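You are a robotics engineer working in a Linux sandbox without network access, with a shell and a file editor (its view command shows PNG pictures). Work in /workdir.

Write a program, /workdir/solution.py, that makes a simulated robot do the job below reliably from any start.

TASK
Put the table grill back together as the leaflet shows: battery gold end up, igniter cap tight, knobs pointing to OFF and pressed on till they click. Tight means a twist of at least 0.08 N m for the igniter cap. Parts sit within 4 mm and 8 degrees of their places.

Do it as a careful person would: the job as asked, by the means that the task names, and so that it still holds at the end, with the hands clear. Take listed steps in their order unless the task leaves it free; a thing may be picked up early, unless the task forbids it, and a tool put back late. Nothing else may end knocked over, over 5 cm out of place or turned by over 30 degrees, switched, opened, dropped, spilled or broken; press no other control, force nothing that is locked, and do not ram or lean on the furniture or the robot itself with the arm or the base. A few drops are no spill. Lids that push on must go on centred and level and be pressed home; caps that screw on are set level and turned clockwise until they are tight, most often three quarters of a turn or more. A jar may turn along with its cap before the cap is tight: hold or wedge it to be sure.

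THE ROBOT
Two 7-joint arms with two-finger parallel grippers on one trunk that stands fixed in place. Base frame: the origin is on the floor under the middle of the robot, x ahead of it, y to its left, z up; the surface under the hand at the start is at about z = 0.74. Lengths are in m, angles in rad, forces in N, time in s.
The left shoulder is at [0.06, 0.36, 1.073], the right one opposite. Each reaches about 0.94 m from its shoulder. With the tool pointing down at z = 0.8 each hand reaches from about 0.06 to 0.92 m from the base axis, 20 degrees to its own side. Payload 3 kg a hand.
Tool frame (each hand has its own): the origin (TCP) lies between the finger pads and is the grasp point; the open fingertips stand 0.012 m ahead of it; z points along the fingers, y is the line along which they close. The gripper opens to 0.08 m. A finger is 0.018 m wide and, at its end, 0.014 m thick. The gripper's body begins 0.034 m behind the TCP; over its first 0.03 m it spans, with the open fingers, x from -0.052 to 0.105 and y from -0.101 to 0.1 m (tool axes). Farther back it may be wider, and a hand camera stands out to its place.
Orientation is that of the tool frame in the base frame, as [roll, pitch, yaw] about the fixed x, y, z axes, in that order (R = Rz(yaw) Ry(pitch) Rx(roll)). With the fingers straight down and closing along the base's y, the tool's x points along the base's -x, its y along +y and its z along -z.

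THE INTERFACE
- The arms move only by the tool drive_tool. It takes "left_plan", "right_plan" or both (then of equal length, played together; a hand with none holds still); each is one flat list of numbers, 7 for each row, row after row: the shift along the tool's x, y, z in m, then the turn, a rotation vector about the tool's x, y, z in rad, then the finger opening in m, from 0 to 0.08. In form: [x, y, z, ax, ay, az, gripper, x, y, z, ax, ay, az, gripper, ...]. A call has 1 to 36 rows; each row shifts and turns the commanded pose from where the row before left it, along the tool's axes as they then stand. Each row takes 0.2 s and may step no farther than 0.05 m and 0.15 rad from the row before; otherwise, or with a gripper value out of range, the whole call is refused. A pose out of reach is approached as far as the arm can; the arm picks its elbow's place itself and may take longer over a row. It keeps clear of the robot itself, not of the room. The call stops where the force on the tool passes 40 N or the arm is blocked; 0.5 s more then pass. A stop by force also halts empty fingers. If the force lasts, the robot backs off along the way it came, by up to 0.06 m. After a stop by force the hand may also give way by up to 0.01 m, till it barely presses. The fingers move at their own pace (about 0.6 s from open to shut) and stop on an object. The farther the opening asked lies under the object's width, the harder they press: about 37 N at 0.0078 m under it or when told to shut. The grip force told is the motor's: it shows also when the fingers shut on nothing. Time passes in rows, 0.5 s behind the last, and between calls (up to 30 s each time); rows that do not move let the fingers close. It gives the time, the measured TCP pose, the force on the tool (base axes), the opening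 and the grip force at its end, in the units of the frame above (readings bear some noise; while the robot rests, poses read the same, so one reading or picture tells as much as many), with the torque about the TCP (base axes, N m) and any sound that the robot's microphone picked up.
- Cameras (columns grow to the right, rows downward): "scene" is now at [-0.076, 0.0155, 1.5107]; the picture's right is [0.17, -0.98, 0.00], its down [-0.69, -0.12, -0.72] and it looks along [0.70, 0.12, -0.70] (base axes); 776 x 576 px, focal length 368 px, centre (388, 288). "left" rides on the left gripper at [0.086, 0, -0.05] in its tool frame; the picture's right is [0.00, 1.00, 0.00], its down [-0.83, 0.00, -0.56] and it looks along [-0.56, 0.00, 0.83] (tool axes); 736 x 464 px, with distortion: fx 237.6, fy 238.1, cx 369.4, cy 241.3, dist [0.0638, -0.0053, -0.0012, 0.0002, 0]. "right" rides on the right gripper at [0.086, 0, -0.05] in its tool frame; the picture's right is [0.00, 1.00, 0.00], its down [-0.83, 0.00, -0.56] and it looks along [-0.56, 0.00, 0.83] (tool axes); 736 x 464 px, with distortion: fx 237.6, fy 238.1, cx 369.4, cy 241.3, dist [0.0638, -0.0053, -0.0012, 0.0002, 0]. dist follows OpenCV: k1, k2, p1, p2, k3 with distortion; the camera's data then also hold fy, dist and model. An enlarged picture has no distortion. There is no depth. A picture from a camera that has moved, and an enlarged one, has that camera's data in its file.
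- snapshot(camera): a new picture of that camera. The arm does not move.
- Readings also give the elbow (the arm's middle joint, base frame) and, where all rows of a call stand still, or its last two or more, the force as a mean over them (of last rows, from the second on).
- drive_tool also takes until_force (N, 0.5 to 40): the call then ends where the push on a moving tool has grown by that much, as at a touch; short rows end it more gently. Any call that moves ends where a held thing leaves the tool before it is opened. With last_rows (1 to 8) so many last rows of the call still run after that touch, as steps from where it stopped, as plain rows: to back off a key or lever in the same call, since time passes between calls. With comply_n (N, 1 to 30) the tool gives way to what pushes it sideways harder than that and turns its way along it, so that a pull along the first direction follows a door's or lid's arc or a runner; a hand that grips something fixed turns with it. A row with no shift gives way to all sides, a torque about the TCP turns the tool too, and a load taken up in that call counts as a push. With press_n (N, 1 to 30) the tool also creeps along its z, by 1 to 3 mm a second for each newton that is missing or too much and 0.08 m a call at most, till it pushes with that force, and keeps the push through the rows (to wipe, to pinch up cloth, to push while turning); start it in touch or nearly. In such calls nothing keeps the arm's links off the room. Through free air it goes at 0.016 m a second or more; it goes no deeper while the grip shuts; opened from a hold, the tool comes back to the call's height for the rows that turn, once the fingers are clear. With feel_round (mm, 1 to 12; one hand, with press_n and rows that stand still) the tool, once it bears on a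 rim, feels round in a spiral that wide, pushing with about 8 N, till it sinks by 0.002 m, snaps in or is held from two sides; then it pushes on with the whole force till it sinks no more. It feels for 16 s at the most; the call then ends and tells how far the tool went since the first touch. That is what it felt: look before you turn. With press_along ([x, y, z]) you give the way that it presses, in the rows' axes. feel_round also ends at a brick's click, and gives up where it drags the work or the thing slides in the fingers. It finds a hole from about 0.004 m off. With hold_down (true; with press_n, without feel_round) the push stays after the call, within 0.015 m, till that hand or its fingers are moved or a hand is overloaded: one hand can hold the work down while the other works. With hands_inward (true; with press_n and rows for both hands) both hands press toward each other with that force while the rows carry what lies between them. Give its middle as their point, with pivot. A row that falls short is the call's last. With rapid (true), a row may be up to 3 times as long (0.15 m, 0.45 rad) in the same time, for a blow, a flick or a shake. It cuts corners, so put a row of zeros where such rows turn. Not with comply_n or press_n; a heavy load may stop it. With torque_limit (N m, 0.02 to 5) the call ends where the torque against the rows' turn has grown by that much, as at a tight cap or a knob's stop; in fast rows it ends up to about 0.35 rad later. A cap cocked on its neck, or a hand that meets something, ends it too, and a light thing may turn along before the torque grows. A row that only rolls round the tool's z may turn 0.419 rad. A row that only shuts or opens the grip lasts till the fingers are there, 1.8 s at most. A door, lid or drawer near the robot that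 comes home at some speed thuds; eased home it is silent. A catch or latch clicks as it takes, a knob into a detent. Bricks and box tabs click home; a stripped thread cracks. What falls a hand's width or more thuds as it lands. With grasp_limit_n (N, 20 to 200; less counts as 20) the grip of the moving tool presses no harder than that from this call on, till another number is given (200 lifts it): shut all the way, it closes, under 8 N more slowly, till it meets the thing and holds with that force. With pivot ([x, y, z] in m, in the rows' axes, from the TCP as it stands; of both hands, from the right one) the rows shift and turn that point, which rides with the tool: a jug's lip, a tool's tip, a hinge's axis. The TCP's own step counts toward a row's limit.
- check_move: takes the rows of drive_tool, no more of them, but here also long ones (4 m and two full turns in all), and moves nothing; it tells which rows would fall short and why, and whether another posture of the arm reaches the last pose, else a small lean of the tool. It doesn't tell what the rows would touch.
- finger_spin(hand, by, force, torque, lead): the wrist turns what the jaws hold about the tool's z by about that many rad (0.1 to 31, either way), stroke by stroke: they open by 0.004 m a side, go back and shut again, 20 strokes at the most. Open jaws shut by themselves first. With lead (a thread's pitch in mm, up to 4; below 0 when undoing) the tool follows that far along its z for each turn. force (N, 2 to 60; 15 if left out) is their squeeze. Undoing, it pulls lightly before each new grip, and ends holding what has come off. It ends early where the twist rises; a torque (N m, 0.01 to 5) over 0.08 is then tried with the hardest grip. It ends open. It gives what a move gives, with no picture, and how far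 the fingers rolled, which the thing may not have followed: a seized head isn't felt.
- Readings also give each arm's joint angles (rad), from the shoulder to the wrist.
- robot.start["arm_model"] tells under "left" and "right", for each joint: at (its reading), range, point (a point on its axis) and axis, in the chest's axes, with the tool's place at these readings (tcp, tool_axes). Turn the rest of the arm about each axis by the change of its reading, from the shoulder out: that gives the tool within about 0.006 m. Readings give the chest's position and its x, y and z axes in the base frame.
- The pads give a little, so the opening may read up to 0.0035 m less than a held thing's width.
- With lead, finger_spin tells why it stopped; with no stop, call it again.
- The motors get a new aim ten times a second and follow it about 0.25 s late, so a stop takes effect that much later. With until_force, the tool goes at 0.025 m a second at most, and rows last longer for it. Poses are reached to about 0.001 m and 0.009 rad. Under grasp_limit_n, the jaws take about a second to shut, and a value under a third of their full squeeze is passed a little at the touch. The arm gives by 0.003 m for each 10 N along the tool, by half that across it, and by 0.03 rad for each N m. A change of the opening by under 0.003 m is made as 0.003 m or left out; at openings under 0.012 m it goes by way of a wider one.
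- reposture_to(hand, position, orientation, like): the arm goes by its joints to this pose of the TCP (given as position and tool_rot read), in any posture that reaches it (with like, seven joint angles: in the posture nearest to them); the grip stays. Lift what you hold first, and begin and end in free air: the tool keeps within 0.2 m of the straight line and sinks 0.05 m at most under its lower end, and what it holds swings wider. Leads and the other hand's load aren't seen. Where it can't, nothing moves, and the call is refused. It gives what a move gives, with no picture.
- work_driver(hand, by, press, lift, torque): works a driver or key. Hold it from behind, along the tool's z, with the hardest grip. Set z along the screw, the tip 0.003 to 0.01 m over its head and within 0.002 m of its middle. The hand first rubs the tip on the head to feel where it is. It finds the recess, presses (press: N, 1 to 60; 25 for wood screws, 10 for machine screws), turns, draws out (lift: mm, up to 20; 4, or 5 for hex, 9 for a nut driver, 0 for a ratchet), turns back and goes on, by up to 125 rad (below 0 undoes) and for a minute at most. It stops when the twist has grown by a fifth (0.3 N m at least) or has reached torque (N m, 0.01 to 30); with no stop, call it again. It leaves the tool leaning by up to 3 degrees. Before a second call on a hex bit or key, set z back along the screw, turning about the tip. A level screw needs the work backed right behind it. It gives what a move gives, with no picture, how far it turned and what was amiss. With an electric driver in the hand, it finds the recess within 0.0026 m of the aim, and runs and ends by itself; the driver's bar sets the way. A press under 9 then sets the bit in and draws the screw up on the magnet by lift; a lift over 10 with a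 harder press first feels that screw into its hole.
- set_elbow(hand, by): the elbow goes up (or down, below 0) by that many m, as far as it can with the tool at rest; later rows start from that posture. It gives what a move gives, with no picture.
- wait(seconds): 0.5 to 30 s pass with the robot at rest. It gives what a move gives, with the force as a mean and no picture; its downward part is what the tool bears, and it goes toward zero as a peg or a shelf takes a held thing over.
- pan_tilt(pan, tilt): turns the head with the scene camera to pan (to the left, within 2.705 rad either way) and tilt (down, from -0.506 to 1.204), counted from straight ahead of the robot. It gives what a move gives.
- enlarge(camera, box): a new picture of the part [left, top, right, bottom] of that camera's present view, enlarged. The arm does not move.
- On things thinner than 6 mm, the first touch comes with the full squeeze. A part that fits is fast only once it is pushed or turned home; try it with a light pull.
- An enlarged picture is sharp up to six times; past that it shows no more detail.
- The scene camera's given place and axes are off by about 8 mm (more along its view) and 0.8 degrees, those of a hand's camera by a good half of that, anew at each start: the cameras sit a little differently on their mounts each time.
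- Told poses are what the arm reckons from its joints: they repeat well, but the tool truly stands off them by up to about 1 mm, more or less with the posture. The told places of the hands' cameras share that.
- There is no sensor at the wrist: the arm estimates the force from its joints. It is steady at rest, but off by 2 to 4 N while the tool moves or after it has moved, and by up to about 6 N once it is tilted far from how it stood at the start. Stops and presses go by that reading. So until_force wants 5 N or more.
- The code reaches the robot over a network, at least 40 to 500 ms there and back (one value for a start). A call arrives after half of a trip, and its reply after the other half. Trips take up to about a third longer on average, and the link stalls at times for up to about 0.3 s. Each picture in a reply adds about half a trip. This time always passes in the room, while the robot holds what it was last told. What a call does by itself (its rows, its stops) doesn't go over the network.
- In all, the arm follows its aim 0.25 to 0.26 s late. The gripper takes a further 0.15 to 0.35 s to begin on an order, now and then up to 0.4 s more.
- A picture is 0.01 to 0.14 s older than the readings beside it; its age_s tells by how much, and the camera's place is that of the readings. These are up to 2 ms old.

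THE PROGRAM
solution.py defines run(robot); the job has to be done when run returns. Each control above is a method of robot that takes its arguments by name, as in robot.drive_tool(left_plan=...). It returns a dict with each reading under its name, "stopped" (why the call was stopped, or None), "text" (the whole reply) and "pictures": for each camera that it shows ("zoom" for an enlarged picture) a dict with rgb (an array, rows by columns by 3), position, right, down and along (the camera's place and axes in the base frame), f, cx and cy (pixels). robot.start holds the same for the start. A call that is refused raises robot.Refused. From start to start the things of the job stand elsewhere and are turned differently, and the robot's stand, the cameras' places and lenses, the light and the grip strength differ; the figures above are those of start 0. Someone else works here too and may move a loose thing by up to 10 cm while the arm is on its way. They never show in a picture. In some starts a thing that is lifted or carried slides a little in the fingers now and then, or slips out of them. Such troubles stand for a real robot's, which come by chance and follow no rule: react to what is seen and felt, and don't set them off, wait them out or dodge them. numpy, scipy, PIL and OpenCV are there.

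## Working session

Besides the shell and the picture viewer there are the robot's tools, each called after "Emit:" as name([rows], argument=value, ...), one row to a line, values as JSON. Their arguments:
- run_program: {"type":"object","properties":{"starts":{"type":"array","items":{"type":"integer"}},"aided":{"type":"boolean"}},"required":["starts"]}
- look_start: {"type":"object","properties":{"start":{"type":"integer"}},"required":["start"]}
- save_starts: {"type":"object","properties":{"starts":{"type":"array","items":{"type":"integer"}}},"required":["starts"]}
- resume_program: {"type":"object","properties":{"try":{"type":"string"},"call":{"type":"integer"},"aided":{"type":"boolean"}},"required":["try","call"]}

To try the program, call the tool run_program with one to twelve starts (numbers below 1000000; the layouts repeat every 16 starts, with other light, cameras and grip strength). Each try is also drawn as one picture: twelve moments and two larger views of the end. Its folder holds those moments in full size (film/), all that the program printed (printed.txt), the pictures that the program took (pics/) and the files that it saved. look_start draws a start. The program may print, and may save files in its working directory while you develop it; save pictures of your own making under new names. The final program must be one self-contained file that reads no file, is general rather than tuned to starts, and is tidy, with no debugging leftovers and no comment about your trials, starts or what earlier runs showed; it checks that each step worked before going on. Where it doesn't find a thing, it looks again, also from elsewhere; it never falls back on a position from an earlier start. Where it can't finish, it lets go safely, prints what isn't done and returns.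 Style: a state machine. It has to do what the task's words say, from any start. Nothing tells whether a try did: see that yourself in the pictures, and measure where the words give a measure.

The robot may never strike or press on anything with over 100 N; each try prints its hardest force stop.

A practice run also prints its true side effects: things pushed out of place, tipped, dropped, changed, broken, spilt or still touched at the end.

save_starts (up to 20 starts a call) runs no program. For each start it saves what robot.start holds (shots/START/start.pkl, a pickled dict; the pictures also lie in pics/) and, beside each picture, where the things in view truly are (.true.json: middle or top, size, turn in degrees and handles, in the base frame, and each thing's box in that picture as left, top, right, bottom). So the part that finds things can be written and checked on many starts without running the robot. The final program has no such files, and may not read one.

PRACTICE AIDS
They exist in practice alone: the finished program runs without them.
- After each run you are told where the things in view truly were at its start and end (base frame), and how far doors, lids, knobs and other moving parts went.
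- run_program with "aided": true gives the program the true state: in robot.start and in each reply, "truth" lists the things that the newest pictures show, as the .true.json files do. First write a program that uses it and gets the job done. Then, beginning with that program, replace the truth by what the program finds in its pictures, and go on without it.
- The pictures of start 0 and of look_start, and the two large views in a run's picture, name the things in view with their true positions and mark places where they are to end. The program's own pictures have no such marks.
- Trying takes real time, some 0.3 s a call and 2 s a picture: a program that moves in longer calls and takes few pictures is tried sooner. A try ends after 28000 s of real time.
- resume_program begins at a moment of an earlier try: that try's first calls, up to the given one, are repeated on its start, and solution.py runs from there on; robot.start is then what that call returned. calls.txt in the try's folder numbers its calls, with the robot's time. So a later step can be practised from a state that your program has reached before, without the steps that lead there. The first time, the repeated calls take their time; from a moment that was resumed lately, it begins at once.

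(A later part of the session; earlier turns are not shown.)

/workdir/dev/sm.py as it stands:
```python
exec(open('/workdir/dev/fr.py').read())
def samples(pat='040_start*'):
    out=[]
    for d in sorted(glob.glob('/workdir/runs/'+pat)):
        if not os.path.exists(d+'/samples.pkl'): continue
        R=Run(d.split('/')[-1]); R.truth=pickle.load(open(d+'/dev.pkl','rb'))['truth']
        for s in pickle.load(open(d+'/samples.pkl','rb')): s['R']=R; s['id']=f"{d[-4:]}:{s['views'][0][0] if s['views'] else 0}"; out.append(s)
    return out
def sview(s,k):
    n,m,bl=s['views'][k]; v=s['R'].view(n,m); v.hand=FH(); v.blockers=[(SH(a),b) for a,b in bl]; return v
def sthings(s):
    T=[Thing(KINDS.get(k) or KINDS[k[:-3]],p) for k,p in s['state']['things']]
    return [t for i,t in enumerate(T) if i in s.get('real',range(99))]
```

```bash
cd /workdir && cat src/40_planner.py
```

```text
# ---------------------------------------------------------------- reach and room

SIDES = {"left": 1, "right": -1}
UPPER_ARM, FOREARM, FOREARM_CRANK = 0.327, 0.393, 0.212
FULL_REACH = 0.712  # from the shoulder to the wrist, just short of a straight arm
STEEPEST = 0.55  # the cosine of the most that the fingers lean
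HAND_EYE = (0.086, 0, -0.05)  # where the camera rides, in the tool's axes
MARGINS = (2, 4, 7, 12, 25)  # mm of room to the side
CRAMPED = np.array([2.5, 1.0, 0.4, 0.1, 0.0])  # what it costs to have no more than that
ELBOW_ROOM = 0.2  # what lies this near to a part may be in its way
OVER_GRILL = TABLE_Z + 0.105  # clear of it, wherever someone may have pushed it
FARTHEST = 0.885  # from a shoulder to a seat, on the level
DETOUR = 3.0  # what it costs to lay a part down on the way
BEDS = {GRATE: 7 * MM, TRAY: 11 * MM}  # how high a part lies that has fallen on one of these


def shoulder(hand):
    return np.array([0.06, 0.36 * SIDES[hand], 1.073])


def wrist(hand, tools):
    along = tools[:, :3, 2]
    line = tools[:, :3, 3] - 0.207 * along - shoulder(hand)
    return shoulder(hand) + line - 0.088 * unit(line - along * (line * along).sum(1, keepdims=True))


def stretch(hand, tools):
    return np.linalg.norm(wrist(hand, tools) - shoulder(hand), axis=1)


def headings(hand, tools):
    """Which way the arm points, and how far the hand is turned against it, within the last joint's range."""
    line = tools[:, :3, 3] - shoulder(hand)
    bearing = np.arctan2(line[:, 1], line[:, 0]) - SIDES[hand] * math.pi / 4
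    return bearing, wrap(np.arctan2(-tools[:, 0, 1], tools[:, 1, 1]) - bearing)


def wrist_bend(hand, tools):
    """The sine of the angle by which the fingers point below the line of the forearm, with the elbow up."""
    line, length, along = wrist(hand, tools) - shoulder(hand), stretch(hand, tools), tools[:, :3, 2]
    fold = np.arccos(np.minimum((length ** 2 + FOREARM ** 2 - UPPER_ARM ** 2) / (2 * FOREARM * length), 1))
    slope = np.arcsin(line[:, 2] / length) - fold - FOREARM_CRANK
    return (along * unit(line * [1, 1, 0])).sum(1) * np.sin(slope) - along[:, 2] * np.cos(slope)


def reach_cost(hand, tools):
    """How awkward each pose, and the way straight up from it, is for the arm; infinite where it cannot get."""
    length = np.maximum(stretch(hand, tools), stretch(hand, frame([0, 0, 0.07]) @ tools))
    turn, bend = np.abs(headings(hand, tools)[1]), wrist_bend(hand, tools)
    cost = (np.maximum(length - 0.67, 0) / 0.04) ** 2 + 0.05 * turn + 3 * np.maximum(turn - 2.4, 0)
    cost += 6 * np.maximum(0.1 - bend, 0)
    return np.where((length < FULL_REACH) & (turn < 2.74) & (bend > -0.33), cost, np.inf)


class Relief:
    """How high things stand at each millimetre of the table, widened by each of the MARGINS."""

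    def __init__(self, things):
        corners, border = np.vstack([corners_of(thing) for thing in things])[:, :2], MARGINS[-1] + 5
        self.corner = (np.floor(corners.min(0) / MM) - border) * MM
        self.size = ((corners.max(0) - self.corner) / MM).astype(int) + border
        heights = np.full(self.size.prod(), TABLE_Z, np.float32)
        for thing in things:
            points, normals, _ = thing.kind.shape.surface(2 * MM)
            points = apply(thing.pose, points[normals @ thing.pose[2, :3] > 0.02])
            np.maximum.at(heights, self.cells(points), np.float32(points[:, 2]))
        layers = [heights.reshape(self.size)]
        for more in np.diff((0,) + MARGINS):
            layers.append(cv2.dilate(layers[-1], np.uint8(np.hypot(*np.ogrid[-more:more + 1, -more:more + 1])
                                                          < more + 0.3)))
        self.heights = cv2.merge(layers[1:]).reshape(-1, len(MARGINS))

    def cells(self, points):
        x, y = (np.clip((points[..., k] - self.corner[k]) / MM, 0, self.size[k] - 1).astype(int) for k in (0, 1))
        return x * self.size[1] + y

    def overlap(self, points):
        """How far each set of points would have to rise to be clear, for each margin."""
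        return (self.heights[self.cells(points)] - np.float32(points[..., 2:])).max(-2)

    def rise(self, hull, poses):
        """The same for a body at poses that differ only by shifts and by turns about the vertical."""
        points = hull[0][hull[1] @ poses[0, 2, :3] < -0.02]
        return np.vstack([self.overlap(points @ batch[:, :3, :3].transpose(0, 2, 1) + batch[:, None, :3, 3])
                          for batch in batches(poses, 100)])

    def hand_rise(self, hand, tools, opening):
        under = np.vstack([circle(radius, -75, count=24) for radius in (20, 45, 70, 95, 120)]) * MM
        return np.maximum(self.rise(hand_hull(round(opening / MM)), tools),
                          self.overlap(wrist(hand, tools)[:, None] + under)[:, 3:4])


def route(hand, start, end, opening, relief, load=None):
    """Poses that lead up, across and down, clear of everything. load is a held shape and its pose in the tool."""
    def numbers(pose):
        _, roll, lean = Rotation.from_matrix(pose[:3, :3] @ FINGERS_DOWN).as_euler("ZXY")
        return np.r_[pose[:3, 3], sum(headings(hand, pose[None]))[0], roll, -lean]

    a, b = numbers(start), numbers(end)
    count = 2 + int(max(np.linalg.norm((b - a)[:3]) / 0.04, np.abs(b - a)[3:].sum() / 0.14))
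    for _ in range(3):
        rows = np.linspace(a, b, count)
        if abs(b[3] - a[3]) > 1 and np.abs(rows[:, 5]).max() > 0.6:  # swinging round at a lean would flip the wrist
            rows[:, 5] *= 1 - np.sin(np.linspace(0, math.pi, count))
        tools = np.array([tool_pose(row[:3], *row[3:]) for row in rows])
        inward = unit((shoulder(hand) - wrist(hand, tools)) * [1, 1, 0])
        tools[:, :3, 3] += inward * np.maximum(stretch(hand, tools) - FULL_REACH, 0)[:, None]
        cruise = OVER_GRILL + 0.02
        for tool in tools[:, None]:
            rise = relief.hand_rise(hand, tool, opening)[0, -1]
            if load:
                rise = max(rise, relief.rise(load[0].surface(6 * MM), tool @ load[1])[0, -1])
            cruise = max(cruise, tool[0, 2, 3] + rise + 0.018)
        if cruise < min(a[2], b[2]) + 2 * MM:
            break
        a[2], b[2] = max(a[2], cruise), max(b[2], cruise)
    return [tools[0], *tools, tools[-1], end]


def vantage(relief, point, eyes, favourite):
    """A hand and its pose for a steep look at a point, from another side than the eyes have seen it; or None."""
    height, options = max(point[2] + 0.1, TABLE_Z + 0.17), []
    for heading, lean, slant, more in itertools.product(np.arange(24) * 15 * DEG, (0, 0.2, 0.4), (0.2, 0.4), (0, 0.05)):
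        tool = tool_pose([0, 0, height + more], heading, lean=lean)
        eye, ahead = apply(tool, HAND_EYE), np.array([math.cos(heading), math.sin(heading), 0])
        tool = shifted(tool, *(point - eye - ahead * (eye - point)[2] * math.tan(lean + slant))[:2])
        cost = 2 * lean + slant + 20 * more + sum(3 * max(unit((point - old)[:2]) @ ahead[:2], 0) for old in eyes)
        options += [(cost + reach_cost(hand, tool[None])[0] + (hand != favourite), hand, tool) for hand in SIDES]
    for cost, hand, tool in sorted(options, key=lambda option: option[0]):
        if np.isfinite(cost) and relief.hand_rise(hand, tool[None], 0.04)[0, -1] < -0.02:
            return hand, tool
    return None


# ---------------------------------------------------------------- choosing hands and grips

@dataclass
class Stand:
    """A way for a hand to hold a part that lies at a pose, raised as far as the hand needs."""
    cost: float
    pose: np.ndarray
    rise: float = 0.0
    seat: Seat = None  # if the part is fitted there
    raked: Thing = None  # if the part is a grate that draws this thing along from there,
    pull: np.ndarray = None  # by so much
    turned: Thing = None  # what a tumbled part becomes when it is let go there


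@dataclass
class Move:
    thing: Thing
    hand: str
    grip: Grip
    pick: Stand
    place: Stand

    @property
    def cost(self):
        return self.grip.cost + self.pick.cost + self.place.cost

    @property
    def makeshift(self):
        return self.grip not in self.thing.kind.grips + RAKE_GRIPS


def without(things, *left_out):
    return [thing for thing in things if thing not in left_out]


def on_table(thing):
    return corners_of(thing)[:, 2].min() < TABLE_Z + 0.015


def propped(thing):
    return thing.pose[2, 3] > TABLE_Z + 5 * MM or tilt_of(thing.pose) > 0.03


def overlies(thing, things):
    """Whether a part reaches across one of some things, so that it must lie on it."""
    points = apply(thing.pose, thing.kind.shape.surface(6 * MM)[0])
    return any(((apply(inv(other.pose), points) - other.kind.shape.middle) ** 2
                < ((other.kind.shape.high - other.kind.shape.low) / 2) ** 2)[:, :2].all(1).mean() > 0.05
               for other in without(things, thing) if other.kind.shape.high[2] < 0.035)


def bears(bed, thing):
    return BEDS.get(bed.kind, 1) < BEDS.get(thing.kind, 1) and bool(thing.kind.grips) and overlies(thing, [bed])


def movable(thing):
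    return bool(thing.kind.grips) and thing.kind is not BATTERY and on_table(thing) and thing.tries < 3


def release_opening(grip):
    return max(grip.width + (4 if grip.width > 45 * MM else 6) * MM, 13 * MM)


def rate(relief, hand, grip, poses, opening, drop=0.0):
    """The cost of holding a part at each of the poses, and how far over it the hand has to stop."""
    tools = poses @ grip.pose
    cost, rise = reach_cost(hand, tools), np.zeros(len(poses))
    near = np.flatnonzero(np.isfinite(cost))
    if len(near):
        rises = np.maximum(relief.hand_rise(hand, tools[near], opening), 0)
        costs = np.where(rises <= drop, CRAMPED + rises / (12 * MM), np.inf)
        cost[near] += costs.min(1)
        rise[near] = rises[np.arange(len(near)), costs.argmin(1)]
    return cost, rise


def easiest(relief, choice, poses):
    """For each of the poses, the least cost of taking a part from there by a choice of grips."""
    return np.min([grip.cost + rate(relief, hand, grip, poses, grip.opening)[0]
                   for hand, grip in itertools.product(SIDES, choice)], axis=0)


def stands(relief, kind, pose, choice, drop=0.0, seat=None):
    """The best Stand for each hand and grip (of a choice) that can take a part from a pose, or seat it there."""
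    poses, found = np.array(kind.likes(pose)), {}
    for hand, grip in itertools.product(SIDES, choice):
        if pose[2, :3] @ grip.pose[:3, 2] < (-0.999 if seat and kind is CAP else -STEEPEST):
            cost, rise = rate(relief, hand, grip, poses, release_opening(grip) if seat else grip.opening, drop)
            best = cost.argmin()
            if np.isfinite(cost[best]):
                found[hand, grip] = Stand(cost[best], poses[best], rise[best], seat)
    return found


def spare_depth(thing):
    """By how much the fingers may stay short of their proper depth on a part that lies on or in something."""
    return min(thing.kind.drop, 6 * MM) * propped(thing)


def cheapest(options):
    return min((stand.cost + grip.cost for (_, grip), stand in options.items()), default=np.inf)


def best_of(moves):
    return min((move for move in moves if np.isfinite(move.cost)), key=lambda move: move.cost, default=None)


def shortlist(options):
    """The cheapest few of each family of grips."""
    families = {}
    for hand, grip in sorted(options, key=lambda key: key[1].cost + options[key].cost):
        family = hand, *np.rint(grip.pose[:3, 1]), round(2 * grip.pose[2, 0])
        families.setdefault(family, (hand, grip))
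    return list(families.values())[:6]


@functools.cache
def sole(kind, spacing):
    """Points all over the oblong that a part takes up on the table."""
    low, high = kind.shape.low / MM, kind.shape.high / MM
    return box(low[0], high[0], low[1], high[1], 1, 2).surface(spacing)


def free_poses(relief, outline, kind):
    """Poses on the table with room all round, and not too near its edge."""
    yaws = np.arange(24 // min(kind.turns, 2)) * math.pi / 12
    low, high = np.maximum(outline.min(0), [0.3, -0.8]), np.minimum(outline.max(0), [0.95, 1.0])
    places = [place for place in itertools.product(*map(np.arange, low, high, (0.015, 0.02)))
              if within(outline, place) > 0.055 + 0.5 * kind.shape.high[:2].max()]
    poses = np.tile([frame([0, 0, TABLE_Z], yaw) for yaw in yaws], (len(places), 1, 1))
    poses[:, :2, 3] = np.repeat(places, len(yaws), axis=0)
    return poses[relief.rise(sole(kind, 20 * MM), poses)[:, 3] < 0]


def spot_cost(outline, thing, poses):
    """What it costs to take a part to each of the poses: the way there, and the risk near the table's edge."""
    margins = np.array([within(outline, pose[:3, 3]) for pose in poses]) - 0.5 * thing.kind.shape.high[:2].max()
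    return 2 * np.linalg.norm((poses - thing.pose)[:, :3, 3], axis=1) + 5 * np.maximum(1 - margins / 0.18, 0) ** 2


def relay_move(relief, outline, thing, picks, places, shunned=()):
    """A move to a spot on the table from which the part can be taken as the places need. Returns it and its cost."""
    if not picks or not places:
        return None, np.inf
    kind, both = thing.kind, (picks, places)
    poses = free_poses(relief, outline, kind)
    for spot in shunned:
        poses = poses[np.linalg.norm((poses - spot)[:, :3, 3], axis=1) > 1.2 * ELBOW_ROOM]
    flips = [frame(yaw=yaw) for yaw in (0, math.pi)[:kind.turns]]
    keys = [list(itertools.product(shortlist(options), flips)) for options in both]

    def costs(how):
        return [np.array([options[hand, grip].cost + grip.cost + how(hand, grip, poses @ flip)
                          for (hand, grip), flip in some]) for options, some in zip(both, keys)]

    rough = sum(cost.min(0) for cost in costs(lambda hand, grip, poses: reach_cost(hand, poses @ grip.pose)))
    rough += spot_cost(outline, thing, poses)
    order = np.argsort(rough)[:np.isfinite(rough).sum()]
    candidates, best = poses, (None, np.inf)
    for batch in batches(order, 200):
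        if not len(batch) or rough[batch[0]] > best[1] - 0.5:
            break
        poses = candidates[batch]
        down, up = costs(lambda hand, grip, poses: rate(relief, hand, grip, poses, grip.opening)[0])
        total = down.min(0) + up.min(0) + spot_cost(outline, thing, poses)
        spot_number = total.argmin()
        if total[spot_number] < best[1]:
            key, flip = keys[0][down[:, spot_number].argmin()]
            best = Move(thing, *key, picks[key], Stand(0.0, poses[spot_number] @ flip)), total[spot_number]
    return best


def ways_out(relief, outline, thing):
    """Straight tracks along the table to where a part can be gripped, the best for each bearing, with their costs."""
    kind, lengths, found = thing.kind, np.arange(18) * 0.012, []
    easy = sorted(kind.grips, key=lambda grip: grip.cost)[:16]
    for bearing in np.arange(36) * 10 * DEG:
        poses = np.array([shifted(thing.pose, length * math.cos(bearing), length * math.sin(bearing))
                          for length in lengths])
        clear = relief.rise(sole(kind, 5 * MM), poses) < 0
        free = [number == 0 or clear[number, min(number // 2, 2)] and within(outline, pose[:3, 3]) > 0.06
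                for number, pose in enumerate(poses)]
        poses = poses[:(free + [False]).index(False)]
        after = np.min([easiest(relief, easy, poses @ flip) for flip in kind.likes(np.eye(4))], axis=0)
        costs = after[1:] + after[:-1] + 3 * lengths[1:len(poses)]
        if np.isfinite(costs).any():
            found.append((costs.min(), poses[:costs.argmin() + 2]))
    return sorted(found, key=lambda way: way[0])


def touches(relief, thing):
    """The best ways, as hands and grips, to set shut fingertips into a part, or the edge of both pads onto its top."""
    found = []
    for hand, top in itertools.product(SIDES, thing.kind.tops):
        recessed = (top[2] + 2) * MM < thing.kind.shape.high[2]
        top, costs = apply(thing.pose, np.array(top) * MM), {}
        bearing = math.atan2(*(top - shoulder(hand))[1::-1])
        for roll, lean, spin in itertools.product(range(-36, 37, 12), range(7, 38, 6), range(0, 360, 15)):
            tilt = math.hypot(roll, lean)
            tips = tool_pose(top + [0, 0, 11 * MM * math.sin(tilt * DEG)], bearing, roll * DEG, lean * DEG)
            tool = tips @ frame([0, 0, -TIP], spin * DEG)
            if recessed or abs(tool[2, 1]) < 0.18:
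                touch = Grip(inv(thing.pose) @ tool, 0.0, 0.0, tilt / 10)
                costs[touch] = touch.cost + rate(relief, hand, touch, thing.pose[None], 0)[0][0]
        found += [(hand, touch) for touch in sorted(costs, key=costs.get)[:40] if np.isfinite(costs[touch])]
    return found


def slide_move(relief, thing, ways):
    """A slide along one of the ways, under the shut fingertips."""
    moves = []
    for (cost, track), (hand, touch) in itertools.product(ways[:8], touches(relief, thing)):
        lever, ahead = touch.pose[:3, 3] * [1, 1, 0], unit(apply(inv(track[0]), track[-1, :3, 3]))
        swerve = (1.2 * np.linalg.norm(lever) - lever @ ahead) / 0.02
        moves.append(Move(thing, hand, touch, Stand(rate(relief, hand, touch, track, 0)[0].max(), track[0]),
                          Stand(cost + swerve, track[-1])))
    return best_of(moves)


def strokes(thing, cost, track, slope):
    """Strokes along a track for a grate that slopes down to its end +x, which dips in behind the part."""
    pull, points = (track[-1] - track[0])[:3, 3], corners_of(thing) - [*thing.pose[:2, 3], TABLE_Z]
    back, height = -unit(pull), min(13 * MM, 0.55 * points[:, 2].max())
    behind = (points @ back + np.maximum((points[:, 2] - height - 3 * MM) / math.tan(slope), 7 * MM)).max() + 7 * MM
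    edge = frame([*thing.pose[:2, 3] + behind * back[:2], TABLE_Z + height], math.atan2(back[1], back[0]), slope)
    return [Stand(cost + abs(aside) / 70, edge @ frame([-GRATE_SHAPE.high[0], aside * MM, 0]),
                  raked=thing, pull=pull - 0.01 * back) for aside in range(-28, 29, 7)]


def rake_stands(relief, thing, ways):
    """The best stroke for each hand and grip with which a grate can draw a part along one of the ways."""
    found, shares = {}, np.linspace(0, 1, 6)
    for slope in (20 * DEG, 27 * DEG, 34 * DEG):
        plans = [stroke for cost, track in ways for stroke in strokes(thing, cost, track, slope)]
        poses = np.array([[shifted(plan.pose, *share * plan.pull) for share in shares] for plan in plans])
        room = np.array([np.where(relief.rise(GRATE_SHAPE.surface(6 * MM), path).max(0) < 0, CRAMPED, np.inf).min()
                         + plan.cost for plan, path in zip(plans, poses)])
        clear = np.flatnonzero(np.isfinite(room))
        for hand, grip in itertools.product(SIDES, RAKE_GRIPS if len(clear) else ()):
            flip = frame(yaw=math.pi * (grip.pose[0, 2] < 0))
            costs = rate(relief, hand, grip, poses[clear].reshape(-1, 4, 4) @ flip, grip.width)[0]
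            costs = room[clear] + costs.reshape(len(clear), -1).max(1)
            if costs.min() < (found[hand, grip].cost if (hand, grip) in found else np.inf):
                plan = plans[clear[costs.argmin()]]
                found[hand, grip] = replace(plan, cost=costs.min(), pose=plan.pose @ flip)
    return found


def tipping_grips(kind):
    """The grips by which a tumbled part can be turned, on a bare table."""
    return [grip for grip in kind.grips
            if all(tool[2, 2] < -STEEPEST and apply(tool, hand_hull(round(grip.opening / MM))[0])[:, 2].min() > 0
                   for tool in (grip.pose, kind.tipping @ grip.pose))]


def turning_stands(relief, outline, thing):
    """For each hand and grip, the best spot to set a tumbled part down, turned onto its next side."""
    kind, found = thing.kind, {}
    spots = np.random.default_rng(0).permutation(free_poses(relief, outline, kind.then))[:1000]
    onward = tipping_grips(kind.then) if kind.then.then else sorted(kind.then.grips, key=lambda grip: grip.cost)[:4]
    after = easiest(relief, onward, spots) + spot_cost(outline, thing, spots)
    for hand, grip in itertools.product(SIDES, tipping_grips(kind)):
        costs = after + rate(relief, hand, grip, spots @ kind.tipping, grip.opening)[0]
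        if np.isfinite(costs).any():
            spot = spots[costs.argmin()]
            found[hand, grip] = Stand(costs.min(), spot @ kind.tipping, turned=Thing(kind.then, spot))
    return found


def make_room(things, kept, spots, outline):
    """A move that takes the part nearest to some spots (poses) away from them. The kept parts stay."""
    def nearness(other):
        return min(np.linalg.norm((other.pose - spot)[:3, 3]) for spot in spots)

    for other in sorted(filter(movable, without(things, *kept)), key=nearness):
        if nearness(other) < ELBOW_ROOM:
            relief = Relief(without(things, other))
            picks = stands(relief, other.kind, other.pose, other.kind.grips)
            if move := relay_move(relief, outline, other, picks, picks, spots)[0]:
                return move
    return None


def pinches(thing):
    """Makeshift grips from above on a part, however it lies, where it does not widen much toward the fingertips."""
    points, found = apply(thing.pose, thing.kind.shape.surface(2 * MM)[0]), []
    top, size = np.array([*points.mean(0)[:2], points[:, 2].max()]), np.ptp(points, axis=0)
    for yaw, lean, offset, depth in itertools.product(np.arange(24) * 15 * DEG, (0, 0.25, 0.5), np.arange(-2, 3) / 6,
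                                                      np.arange(0.009, min(size[2], 0.025), 0.0035)):
        tips = tool_pose(top - [0, 0, depth], yaw, lean=lean) @ frame([offset * size.max(), 0, 0])
        x, y, z = apply(inv(tips), points).T
        held, all_of_it = (y[(np.abs(x) < half * MM) & (z < reach * MM)] for half, reach in ((6, -3), (10, 0)))
        if len(held) and 0.9 * (width := np.ptp(all_of_it)) < np.ptp(held) < 0.06:
            tool = tips @ frame([0, all_of_it.min() + width / 2, -TIP])
            cost = 50 * width + 2 * (lean + abs(offset)) + 0.015 / depth
            found.append(Grip(inv(thing.pose) @ tool, width, max(width + 8 * MM, 13 * MM), cost))
    return found


def fish_out(relief, outline, thing):
    """A move that pinches a part for which no other grip has room, and lays it on the table as it comes."""
    picks, moves = stands(relief, replace(thing.kind, turns=1), thing.pose, pinches(thing)), []
    spots = np.random.default_rng(0).permutation(free_poses(relief, outline, thing.kind))[:1000]
    poses = spots @ inv(frame([*thing.pose[:2, 3], corners_of(thing)[:, 2].min()], yaw_of(thing.pose))) @ thing.pose
    for hand, grip in shortlist(picks):
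        costs = rate(relief, hand, grip, poses, grip.opening, 4 * MM)[0] + spot_cost(outline, thing, spots)
        moves.append(Move(thing, hand, grip, picks[hand, grip], Stand(costs.min(), poses[costs.argmin()])))
    return best_of(moves)


def bring(things, loose, outline, places):
    """A move that takes one of some loose parts, all alike, to its place, or else makes that possible."""
    @functools.lru_cache(1)
    def around(thing):
        return Relief(without(things, thing))

    if not loose or not places:
        return None
    kind = loose[0].kind
    choice = list(dict.fromkeys(kind.grips + [grip for _, grip in places]))
    picks = {thing: stands(around(thing), kind, thing.pose, choice, spare_depth(thing))
             or stands(around(thing), kind, thing.pose, kind.makeshifts, spare_depth(thing)) for thing in loose}
    direct = best_of(Move(thing, *key, pick, places[key])
                     for thing in loose for key, pick in picks[thing].items() if key in places)
    if direct and direct.cost < cheapest(places) + DETOUR:
        return direct
    at_hand = sorted(filter(picks.get, loose), key=lambda thing: cheapest(picks[thing]))
    for thing in at_hand:
        relay, cost = relay_move(around(thing), outline, thing, picks[thing], places)
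        if direct or relay:
            return direct if direct and direct.cost < cost + DETOUR / 2 else relay
    for thing in at_hand:
        wish = relay_move(Relief(without(things, *filter(movable, things))), outline, thing, picks[thing], places)[0]
        if move := wish and make_room(things, [thing], [wish.place.pose], outline):
            return move
    for thing in sorted(filter(on_table, without(loose, *at_hand)), key=lambda thing: thing.pose[0, 3]):
        ways = ways_out(around(thing), outline, thing)
        rakes = [other for other in things if other.kind is GRATE and kind is not GRATE and on_table(other)
                 and not any(bears(other, load) for load in things)]
        if move := ways and (slide_move(around(thing), thing, ways)
                             or bring(things, rakes, outline, rake_stands(around(thing), thing, ways))):
            return move
    return None


def next_move(things, loose, outline, goals):
    """A move that brings a loose part nearer to the hardest of the seats (goals maps them to poses), or rights it."""
    kind, relief = loose[0].kind, Relief(without(things, *loose))
    options = [stands(relief, kind, goal, kind.grips, kind.drop, seat) for seat, goal in goals.items()]
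    places = (turning_stands(relief, outline, *loose) if kind.then else
              max(filter(None, options), key=cheapest, default=None))
    move = bring(things, loose, outline, places)
    if places and not move and on_table(loose[0]):
        move = make_room(things, loose, [thing.pose for thing in loose], outline)
    if not move and (kind.then or propped(loose[0])):
        move = fish_out(Relief(without(things, loose[0])), outline, loose[0])
    return move
```

```bash
cd /workdir && cat src/35_finder.py src/50_robot.py
```

```text
# ---------------------------------------------------------------- spotting things by their colours

# Logarithms of red / green, green / blue and green, less those of the table: the mean and the spread.
HUES = np.array([[[0.00, 0.00, -0.05], [0.08, 0.05, 0.45]],  # TABLE
                 [[-0.42, -0.13, 0.45], [0.08, 0.05, 0.42]],  # STEEL
                 [[-0.36, -0.01, 0.60], [0.07, 0.04, 0.35]],  # BEIGE
                 [[-0.60, -0.35, -0.45], [0.12, 0.07, 0.35]],  # BLUE
                 [[-0.33, -0.14, -0.85], [0.16, 0.06, 0.30]],  # BLACK
                 [[-0.05, 0.78, -0.10], [0.22, 0.20, 0.50]],  # GOLD
                 [[0.57, -0.07, -0.40], [0.18, 0.08, 0.35]],  # RED
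                 [[-0.85, 0.22, -0.30], [0.20, 0.10, 0.35]],  # GREEN
                 [[-0.17, 0.22, 0.00], [0.08, 0.06, 0.35]]], np.float32)  # WOOD
# How a thing may lie: flat on the table, or else leaning on something or on top of it
FLAT = [frame()]
PROPPED = [frame([0, 0, 0.02])] + [frame(**{axis: angle}) for axis in ("pitch", "roll") for angle in (0.5, -0.5)]


def hues_of(rgb):
    tone = np.log(rgb.astype(np.float32) + 12)
    return np.dstack([tone[..., 0] - tone[..., 1], tone[..., 1] - tone[..., 2], tone[..., 1]])


def sunlit(rgb, hues, least):
    """Patches, of some pixels at least, where the table is so bright that its red is cut off."""
    red, green, _ = cv2.split(np.int16(rgb))
    labels = ndimage.label((red > 0.9 * GLARE) & (red - green > 18) & (np.abs(hues[..., 1]) < 0.17))[0]
    return (labels > 0) & (np.bincount(labels.ravel()) > least)[labels]


def table_outline(view):
    """The corners of the table's top, or None: an oblong of its size, redder just inside than just outside."""
    cell, rim, middle = 0.005, 4, view.ground(view.size / 2, TABLE_Z)[0]
    redness = hues_of(view.rgb) @ [1, -0.7, 0]
    redness = np.float32(np.maximum(redness, np.percentile(redness, 35)))
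    top = np.pad(np.ones(np.rint(2 * TABLE_SHAPE.high[:2] / cell).astype(int) + [5, 0], np.float32), rim)
    band = top - cv2.blur(top, (2 * rim + 1,) * 2, borderType=cv2.BORDER_CONSTANT)
    grid, guesses = np.mgrid[-0.7:0.9:cell, -1.1:1.1:cell, :1][..., 0].transpose(1, 2, 0), []
    for yaw in np.arange(-25, 26) * DEG:
        places = apply(frame(middle, yaw), grid)
        plan = cv2.remap(redness, np.float32(view.project(places)), None, cv2.INTER_LINEAR,
                         borderMode=cv2.BORDER_REPLICATE)
        _, score, _, (column, row) = cv2.minMaxLoc(cv2.filter2D(plan, -1, band))
        guesses.append((score, frame(places[row, column] + [0.012, 0, 0], yaw)))
    pose = max(guesses, key=lambda guess: guess[0])[1]
    support = fit([view], TABLE_SHAPE, pose, [0.02, 0.02, 0.02, 0, 0, 0.02], [0, 0, 0, 0.02, 0.02, 0])[1]
    LOG.append(f"table {support:.2f}")  #DEV
    return np.float32(apply(pose, TABLE_SHAPE.corners[4:])[:, :2]) if support > 0.5 else None


class Chart:
    """A reduced copy of a view, with the odds of each colour at each pixel, and the unexplained part of the table."""

    def __init__(self, view, outline, zoom=0.5):
        self.view, self.zoom, self.scale = view, zoom, zoom * view.scale(view.ground(view.size / 2, TABLE_Z)[0])
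        rgb = cv2.resize(view.rgb, None, fx=zoom, fy=zoom, interpolation=cv2.INTER_AREA)
        hues = hues_of(rgb)
        places = self.ground(np.indices(hues.shape[:2])[::-1].reshape(2, -1).T, TABLE_Z)[:, :2]
        shares = (places - outline[0]) @ inv(outline[[1, 3]] - outline[0])
        self.open = np.float32((np.abs(shares - 0.5) < 0.5).all(1).reshape(hues.shape[:2]))
        samples = hues[self.open >= self.open.max()]
        redness = samples[:, 0] - samples[:, 1]
        hues -= np.median(samples[redness > np.percentile(redness, 85) - 0.15], axis=0)
        odds = np.array([(1 + (((hues - mean) / spread) ** 2).sum(2) / 6) ** -5 for mean, spread in HUES])
        odds[TABLE, sunlit(rgb, hues, (0.07 * self.scale) ** 2)] = 5
        self.odds = odds / (odds.sum(0) + 2e-5)
        self.odds[BEIGE, rgb[..., 1] > GLARE] = 1 - self.odds[TABLE, rgb[..., 1] > GLARE]

    def project(self, points):
        return (self.view.project(points) + 0.5) * self.zoom - 0.5

    def ground(self, pixels, z):
        return self.view.ground((np.asarray(pixels) + 0.5) / self.zoom - 0.5, z)

    def paint(self, canvas, shape, pose, corner=(0, 0)):
        def ahead(points):
            return (points - eye) @ along > 0.01

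        along, eye = (inv(pose) @ self.view.pose)[:3, 2:].T
        for solid in sorted(shape.solids, key=lambda solid: -np.linalg.norm(solid.middle - eye) - solid.radius):
            points = solid.corners if ahead(solid.corners).all() else solid.surface(8 * MM)[0]
            pixels = np.clip(self.project(apply(pose, points[ahead(points)])) - corner, -9999, 9999)
            if len(pixels):
                cv2.fillConvexPoly(canvas, cv2.convexHull(np.int32(8 * pixels)), solid.colour, shift=3)
        return canvas

    def cover(self, shape, pose):
        """Marks the pixels of a known thing as explained."""
        drawn = self.paint(np.zeros(self.open.shape, np.uint8), shape, pose)
        self.open[cv2.dilate(drawn, None, iterations=2) > 0] = 0

    def match(self, shape, pose, reach):
        """Shifts a pose by up to reach (m) to where the colours agree best. Returns it with its score."""
        middle = apply(pose, shape.middle)
        scale = self.view.scale(middle) * self.zoom
        rim, reach = max(2, round(4 * MM * scale)), round(reach * scale)
        pixels = self.project(apply(pose, shape.corners))
        low, high = np.floor(pixels.min(0)).astype(int) - rim, np.ceil(pixels.max(0)).astype(int) + rim
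        if (high - low > 2 * self.view.size * self.zoom).any():
            return pose, 0.0
        drawn = self.paint(np.zeros((high - low)[::-1], np.uint8), shape, pose, low)
        halo = (cv2.dilate(drawn, None, iterations=rim) > 0) & (drawn == 0)

        def under(layer, mask):
            window = cv2.warpAffine(layer * self.open, np.c_[np.eye(2), reach - low], tuple(high - low + 2 * reach))
            return cv2.matchTemplate(window, mask.astype(np.float32), cv2.TM_CCORR)

        def mean(layer, mask):
            return under(layer, mask) / (0.9 * under(1, mask) + 0.1 * mask.sum() + 1e-3)

        colours, areas = np.unique(drawn[drawn > 0], return_counts=True)
        scores = sum(share * mean(0.6 * self.odds[colour] + 0.4 * (1 - self.odds[TABLE]), drawn == colour)
                     for colour, share in zip(colours, np.sqrt(areas) / np.sqrt(areas).sum()))
        scores -= 0.7 * mean(0.6 * self.odds[colours[areas.argmax()]] + 0.4 * (1 - self.odds[TABLE]), halo)
        _, score, _, shift = cv2.minMaxLoc(scores)
        return shifted(pose, *self.ground(self.project(middle) + shift - reach, middle[2])[0] - middle), score


def within(outline, place):
    """How far a place lies inside a polygon."""
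    return cv2.pointPolygonTest(outline, (float(place[0]), float(place[1])), True)


def identify(chart, kind, pixel, blockers, spans, props, level=TABLE_Z):
    """The best pose of a kind whose spotting colour shows at a pixel: its worth, the pose, and its edges' support."""
    points, _, colours = kind.shape.surface(6 * MM)
    mark = points[colours == kind.colour]
    reach = 0.3 * np.ptp(mark, axis=0).max() + 5 * MM
    step = min(0.35, 14 * MM / np.ptp(points, axis=0).max()) if kind.shape.high[2] < 0.08 else 0.2
    sweep, matches = 2 * math.pi / kind.turns, []
    for yaw, prop in itertools.product(np.linspace(0, sweep, math.ceil(sweep / step), endpoint=False), props):
        floor = level + HOLDER_FLOOR * (kind is BATTERY) - min((points @ prop[2, :3]).min(), 0)
        pose = frame([0, 0, floor], yaw) @ prop
        anchor = apply(pose, mark.mean(0))
        matches.append(chart.match(kind.shape, shifted(pose, *chart.ground(pixel, anchor[2])[0] - anchor), reach))
    matches.sort(key=lambda match: -match[1])
    if matches[0][1] < 0.3:
        return 0.0, None, 0.0

    def refined(guess, wide):
        view, tilt = chart.view, 0.25 * (props is PROPPED)
        shifts = np.multiply(spans, [wide, wide, 2.5 if tilt else 1])
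        pose, support = fit([view], kind.shape, guess, [*shifts, tilt, tilt, step * (kind.turns <= 4)],
                            blockers=blockers)
        looks = chart.match(kind.shape, pose, 0)[1] + 0.3 * hole_vote(view, kind, pose, blockers)
        if not tilt:
            pose = frame(view.ground(view.project(pose[:3, 3]), guess[2, 3])[0], yaw_of(pose))
        return 0.7 * looks + support - 0.6 * tilt, pose, support

    results = [refined(pose, 1) for pose, score in matches[:3 + len(props)] if score > matches[0][1] - 0.12]
    best = max(results, key=lambda result: result[0])[1]
    if kind is GRATE:  # it looks much the same some bars farther on
        results += [refined(best @ frame([0, bars * BAR_PITCH * MM, 0]), 1) for bars in (-3, -2, -1, 1, 2, 3)]
        best = max(results, key=lambda result: result[0])[1]
    results += [refined(best @ frame(yaw=yaw), 2) for yaw in ((0, math.pi) if kind.turns == 1 else (0,))]
    return max(results, key=lambda result: result[0])


def spot(chart, wanted, known, spans=(0.006, 0.006, 0)):
    """Finds things of the wanted kinds (a list with repeats) among the unexplained pixels of a chart.

    Only a hand's camera is near enough to make out parts that have tumbled.
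    """
    found, wanted, view = [], list(wanted), chart.view
    for colour in (GREEN, GOLD, BLUE, WOOD, BEIGE, BLACK, STEEL):
        beds = {GOLD: (GRATE, TRAY), BLUE: (GRATE,)}.get(colour, ())  # a part that has fallen on these still stands out
        for shape, pose in bodies(thing for thing in known if thing.kind not in beds) + view.blockers:
            if colour != GREEN:
                chart.cover(shape, pose)
        untried = np.ones_like(chart.open)
        for _ in range(len(wanted) + (3 if view.hand else 6)):
            kinds = [kind for kind in dict.fromkeys(wanted + TUMBLED * bool(view.hand))
                     if kind.part in wanted and kind.colour == colour]
            if not kinds:
                break
            size = min(min((kind.shape.high - kind.shape.low)[:2]) for kind in kinds) * chart.scale
            density = cv2.GaussianBlur(chart.odds[colour] * chart.open, (0, 0), 0.3 * size) * untried
            _, peak, _, pixel = cv2.minMaxLoc(density)
            if peak < (0.2 if view.hand else 0.12):
                break
            results, blockers = [], bodies(known + found)
            for props in (FLAT, PROPPED) if view.hand else (FLAT,):
                results += [(*identify(chart, kind, pixel, blockers, spans, props), kind) for kind in kinds]
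                worth, pose, support, kind = max(results, key=lambda result: result[0])
                if not 0.6 < worth < 1.22:
                    break
            LOG.append((NAME(kind), round(peak, 2), round(worth, 2), round(support, 2), pose is not None and pose[:3, 3].round(3).tolist() + [round(tilt_of(pose) / DEG)], *([" ".join(f"{NAME(r[3])[-2:]}:{r[0]:.2f}/{r[2]:.2f}" for r in sorted(results, key=lambda r: -r[0])[:3])] if view.hand else [])))  #DEV
            if worth < 1.02 or support < 0.6:
                cv2.circle(untried, pixel, round(0.6 * size), 0, -1)
                continue
            chart.cover(kind.shape, pose)
            if view.inside(view.project(apply(pose, kind.shape.points))).mean() > 0.9:
                found.append(Thing(kind, pose))
                found[-1].log = LOG[-1] if view.hand else LOG.pop()  #DEV
                wanted.remove(kind.part)
    return found
def NAME(k): return k.name + ("" if not k.then else " " + "-+"[int(k.rest[2, :3].sum() > 0)] + "xyz"[np.abs(k.rest[2, :3]).argmax()])  #DEV
ALL = [GRILL, LEAFLET, HOLDER, CUP, BURNER, TRAY, BRIQUETTE, GRATE, BATTERY, CAP, KNOB] + TUMBLED  #DEV
LOG=[]  #DEV


# ---------------------------------------------------------------- the robot

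PLAIN_POSTURE = [-0.8, 0.2, 0.0, 1.7, 0.0, 1.25, -0.8]  # of a parked arm, elbow up


class Trouble(Exception):
    """A step has not gone as it should."""


class Link:
    """The robot's controls, and its newest readings."""

    def __init__(self, robot):
        self.robot, self.readings = robot, robot.start

    def call(self, control, **arguments):
        try:
            reply = getattr(self.robot, control)(**arguments)
        except self.robot.Refused as refusal:
            raise Trouble(f"{control} was refused: {refusal}") from None
        if "left_position" in reply:
            self.readings = reply
        return reply


class Camera:
    """mount is the step from where the robot says that the camera is to where it truly is."""

    def __init__(self, link, name, carrier=frame):
        self.link, self.name, self.carrier, self.mount = link, name, carrier, np.eye(4)
        self.lens = link.robot.start["pictures"][name]
        self.bracket = inv(carrier()) @ camera_pose(self.lens)

    def look(self, points, margin=0.0):
        """An enlarged picture of some points, with a margin (m) round them."""
        size = np.array(np.shape(self.lens["rgb"])[1::-1])
        local = apply(inv(self.carrier() @ self.bracket @ self.mount), points)
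        rays = np.vstack([(local[:, :2] + shift) / np.maximum(local[:, 2:], 0.02) for shift in (margin, -margin)])
        spread = 1 + self.lens.get("dist", [0])[0] * (rays ** 2).sum(1, keepdims=True)
        pixels = np.clip(self.lens["f"] * rays * spread + [self.lens["cx"], self.lens["cy"]], 0, size)
        half = size / 2 * max(*np.ptp(pixels, axis=0) / size, 0.2)
        middle = np.clip((pixels.min(0) + pixels.max(0)) / 2, half, size - half)
        reply = self.link.call("enlarge", camera=self.name, box=[round(v) for v in (*middle - half, *middle + half)])
        return View(reply["pictures"]["zoom"], self.mount)


class Hand:
    """drift is the step from where the robot says that the tool is to where its camera last showed it to be."""

    def __init__(self, link, name):
        self.link, self.name, self.opening, self.drift = link, name, 0.08, np.zeros(3)
        self.camera = Camera(link, name, lambda: self.pose)
        self.home = tool_pose([0.5, 0.8 * SIDES[name], 1.12])

    def reading(self, what):
        return self.link.readings[f"{self.name}_{what}"]

    @property
    def pose(self):
        return frame(self.reading("position") + self.drift, *self.reading("tool_rot")[::-1])

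    @property
    def width(self):
        return self.reading("gripper_width")

    @property
    def holds(self):
        return self.opening == 0 and self.width > 1.5 * MM

    @property
    def twist(self):
        """How far the upper arm or the forearm is rolled out of the plain posture."""
        angles = self.reading("joint angles")
        return max(abs(angles[2]), 0.7 * abs(angles[4]))

    @property
    def body(self):
        return hand_shape(round(self.width / MM)), self.pose

    def look(self, points, margin=0.0):
        self.link.call("wait", seconds=0.5)
        view = self.camera.look(points, margin)
        view.hand, view.pose, view.blockers = self, shifted(view.pose, *self.drift), [self.body]
        return view

    def correct(self, view, error):
        """Notes that the hand, and so its newest view, truly stand off by so much."""
        self.drift = self.drift + error
        view.pose, view.blockers = shifted(view.pose, *error), [self.body]

    def raise_elbow(self):
        """Keeps the elbow from sagging sideways, off the table and where the arm knows its pose best."""
        axis = unit(wrist(self.name, self.pose[None])[0] - shoulder(self.name))
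        swing = np.cross(axis, self.reading("elbow") - shoulder(self.name))
        sag = np.linalg.norm(swing) - swing @ unit(np.cross(axis, [0, 0, 1]))
        if sag > 0.3 * np.linalg.norm(swing) and wrist_bend(self.name, self.pose[None])[0] > 0.1:
            self.link.call("set_elbow", hand=self.name, by=float(sag))

    def drive(self, rows, **options):
        """Plays rows, in as many calls as they need. Returns whether they ran to their end."""
        for first in range(0, len(rows), 36):
            plan = {f"{self.name}_plan": [float(value) for row in rows[first:first + 36] for value in row]}
            if self.link.call("drive_tool", **plan, **options)["stopped"]:
                return False
        return True

    def move(self, *poses, step=0.04, turn=0.14, opening=None, **options):
        """Goes straight from pose to pose. A new opening holds from the first of them on."""
        here, rows = self.pose, []
        for pose in poses:
            twist = twist_of(inv(here) @ pose)
            count = max(1, math.ceil(max(np.divide(apart(here, pose), (step, turn)))))
            rows += [[*twist_of(inv(nudge(twist * k / count)) @ nudge(twist * (k + 1) / count)), self.opening]
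                     for k in range(count)]
            here, self.opening = pose, self.opening if opening is None else opening
        return self.drive(rows, **options)

    def stay(self, rows=1, **options):
        return self.drive([[0] * 6 + [self.opening]] * rows, **options)

    def set_jaws(self, opening, **options):
        self.opening = min(opening, 0.08)
        self.stay(**options)

    def pressing(self, force):
        return {"press_n": force, "press_along": [float(value) for value in -self.pose[2, :3]]}

    def press(self, force, **options):
        """Pushes straight down. Returns whether that made something click."""
        self.stay(10, **self.pressing(force), **options)
        return any(sound in self.link.readings["text"].partition("heard:")[2] for sound in ("snap", "click"))

    def lift(self, height, step=0.015):
        return self.move(shifted(self.pose, z=height), step=step)

    def sink(self, target, near, height):
        """Comes down to a height over a pose, slowly once near, but stops at a touch. Returns whether it is down."""
        above = shifted(target, z=max(self.pose[2, 3] - target[2, 3], near))
        if self.move(above, shifted(target, z=near), step=5 * MM, until_force=8):
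            self.move(shifted(target, z=height), step=min(2 * MM, (near - height) / 5), until_force=8)
        return self.pose[2, 3] < target[2, 3] + height + 2.5 * MM

    def park(self, relief):
        """Goes out of the scene camera's view, and back into the arm's plain posture."""
        arrived = apart(self.pose, self.home)[0] < 0.03 or self.travel(self.home, relief)
        self.drift = np.zeros(3)
        if (self.twist > 0.35 or not arrived) and self.pose[2, 3] > OVER_GRILL + 0.06:
            self.link.call("reposture_to", hand=self.name, position=self.home[:3, 3].tolist(),
                           orientation=[math.pi, 0.0, math.pi], like=PLAIN_POSTURE)

    def travel(self, target, relief, opening=None, load=None):
        """Goes to a pose through free air. Returns whether it got there."""
        if not load:
            self.raise_elbow()
        poses = route(self.name, self.pose, target, max(self.width, opening or 0), relief, load)
        self.move(*poses, opening=opening)
        distance, angle = apart(self.pose, target)
        return distance < 0.012 and angle < 0.05
```

```bash
cd /workdir && (time timeout 560 python3 dev/t_rum.py tray) 2>&1 | tail -20
```

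```text
5064:85 tray OK w=1.15 s0.88 b0.05 v1.4 l0.55 err=39 at [77. 62. 65.] tilt 9  43s
5064:90 tray none
5067:82 tray OK w=1.21 s0.93 b0.03 v1.6 l0.56 err=39 at [76. 57. 61.] tilt 1  68s

real	1m9.028s
user	1m57.305s
sys	0m0.279s
```

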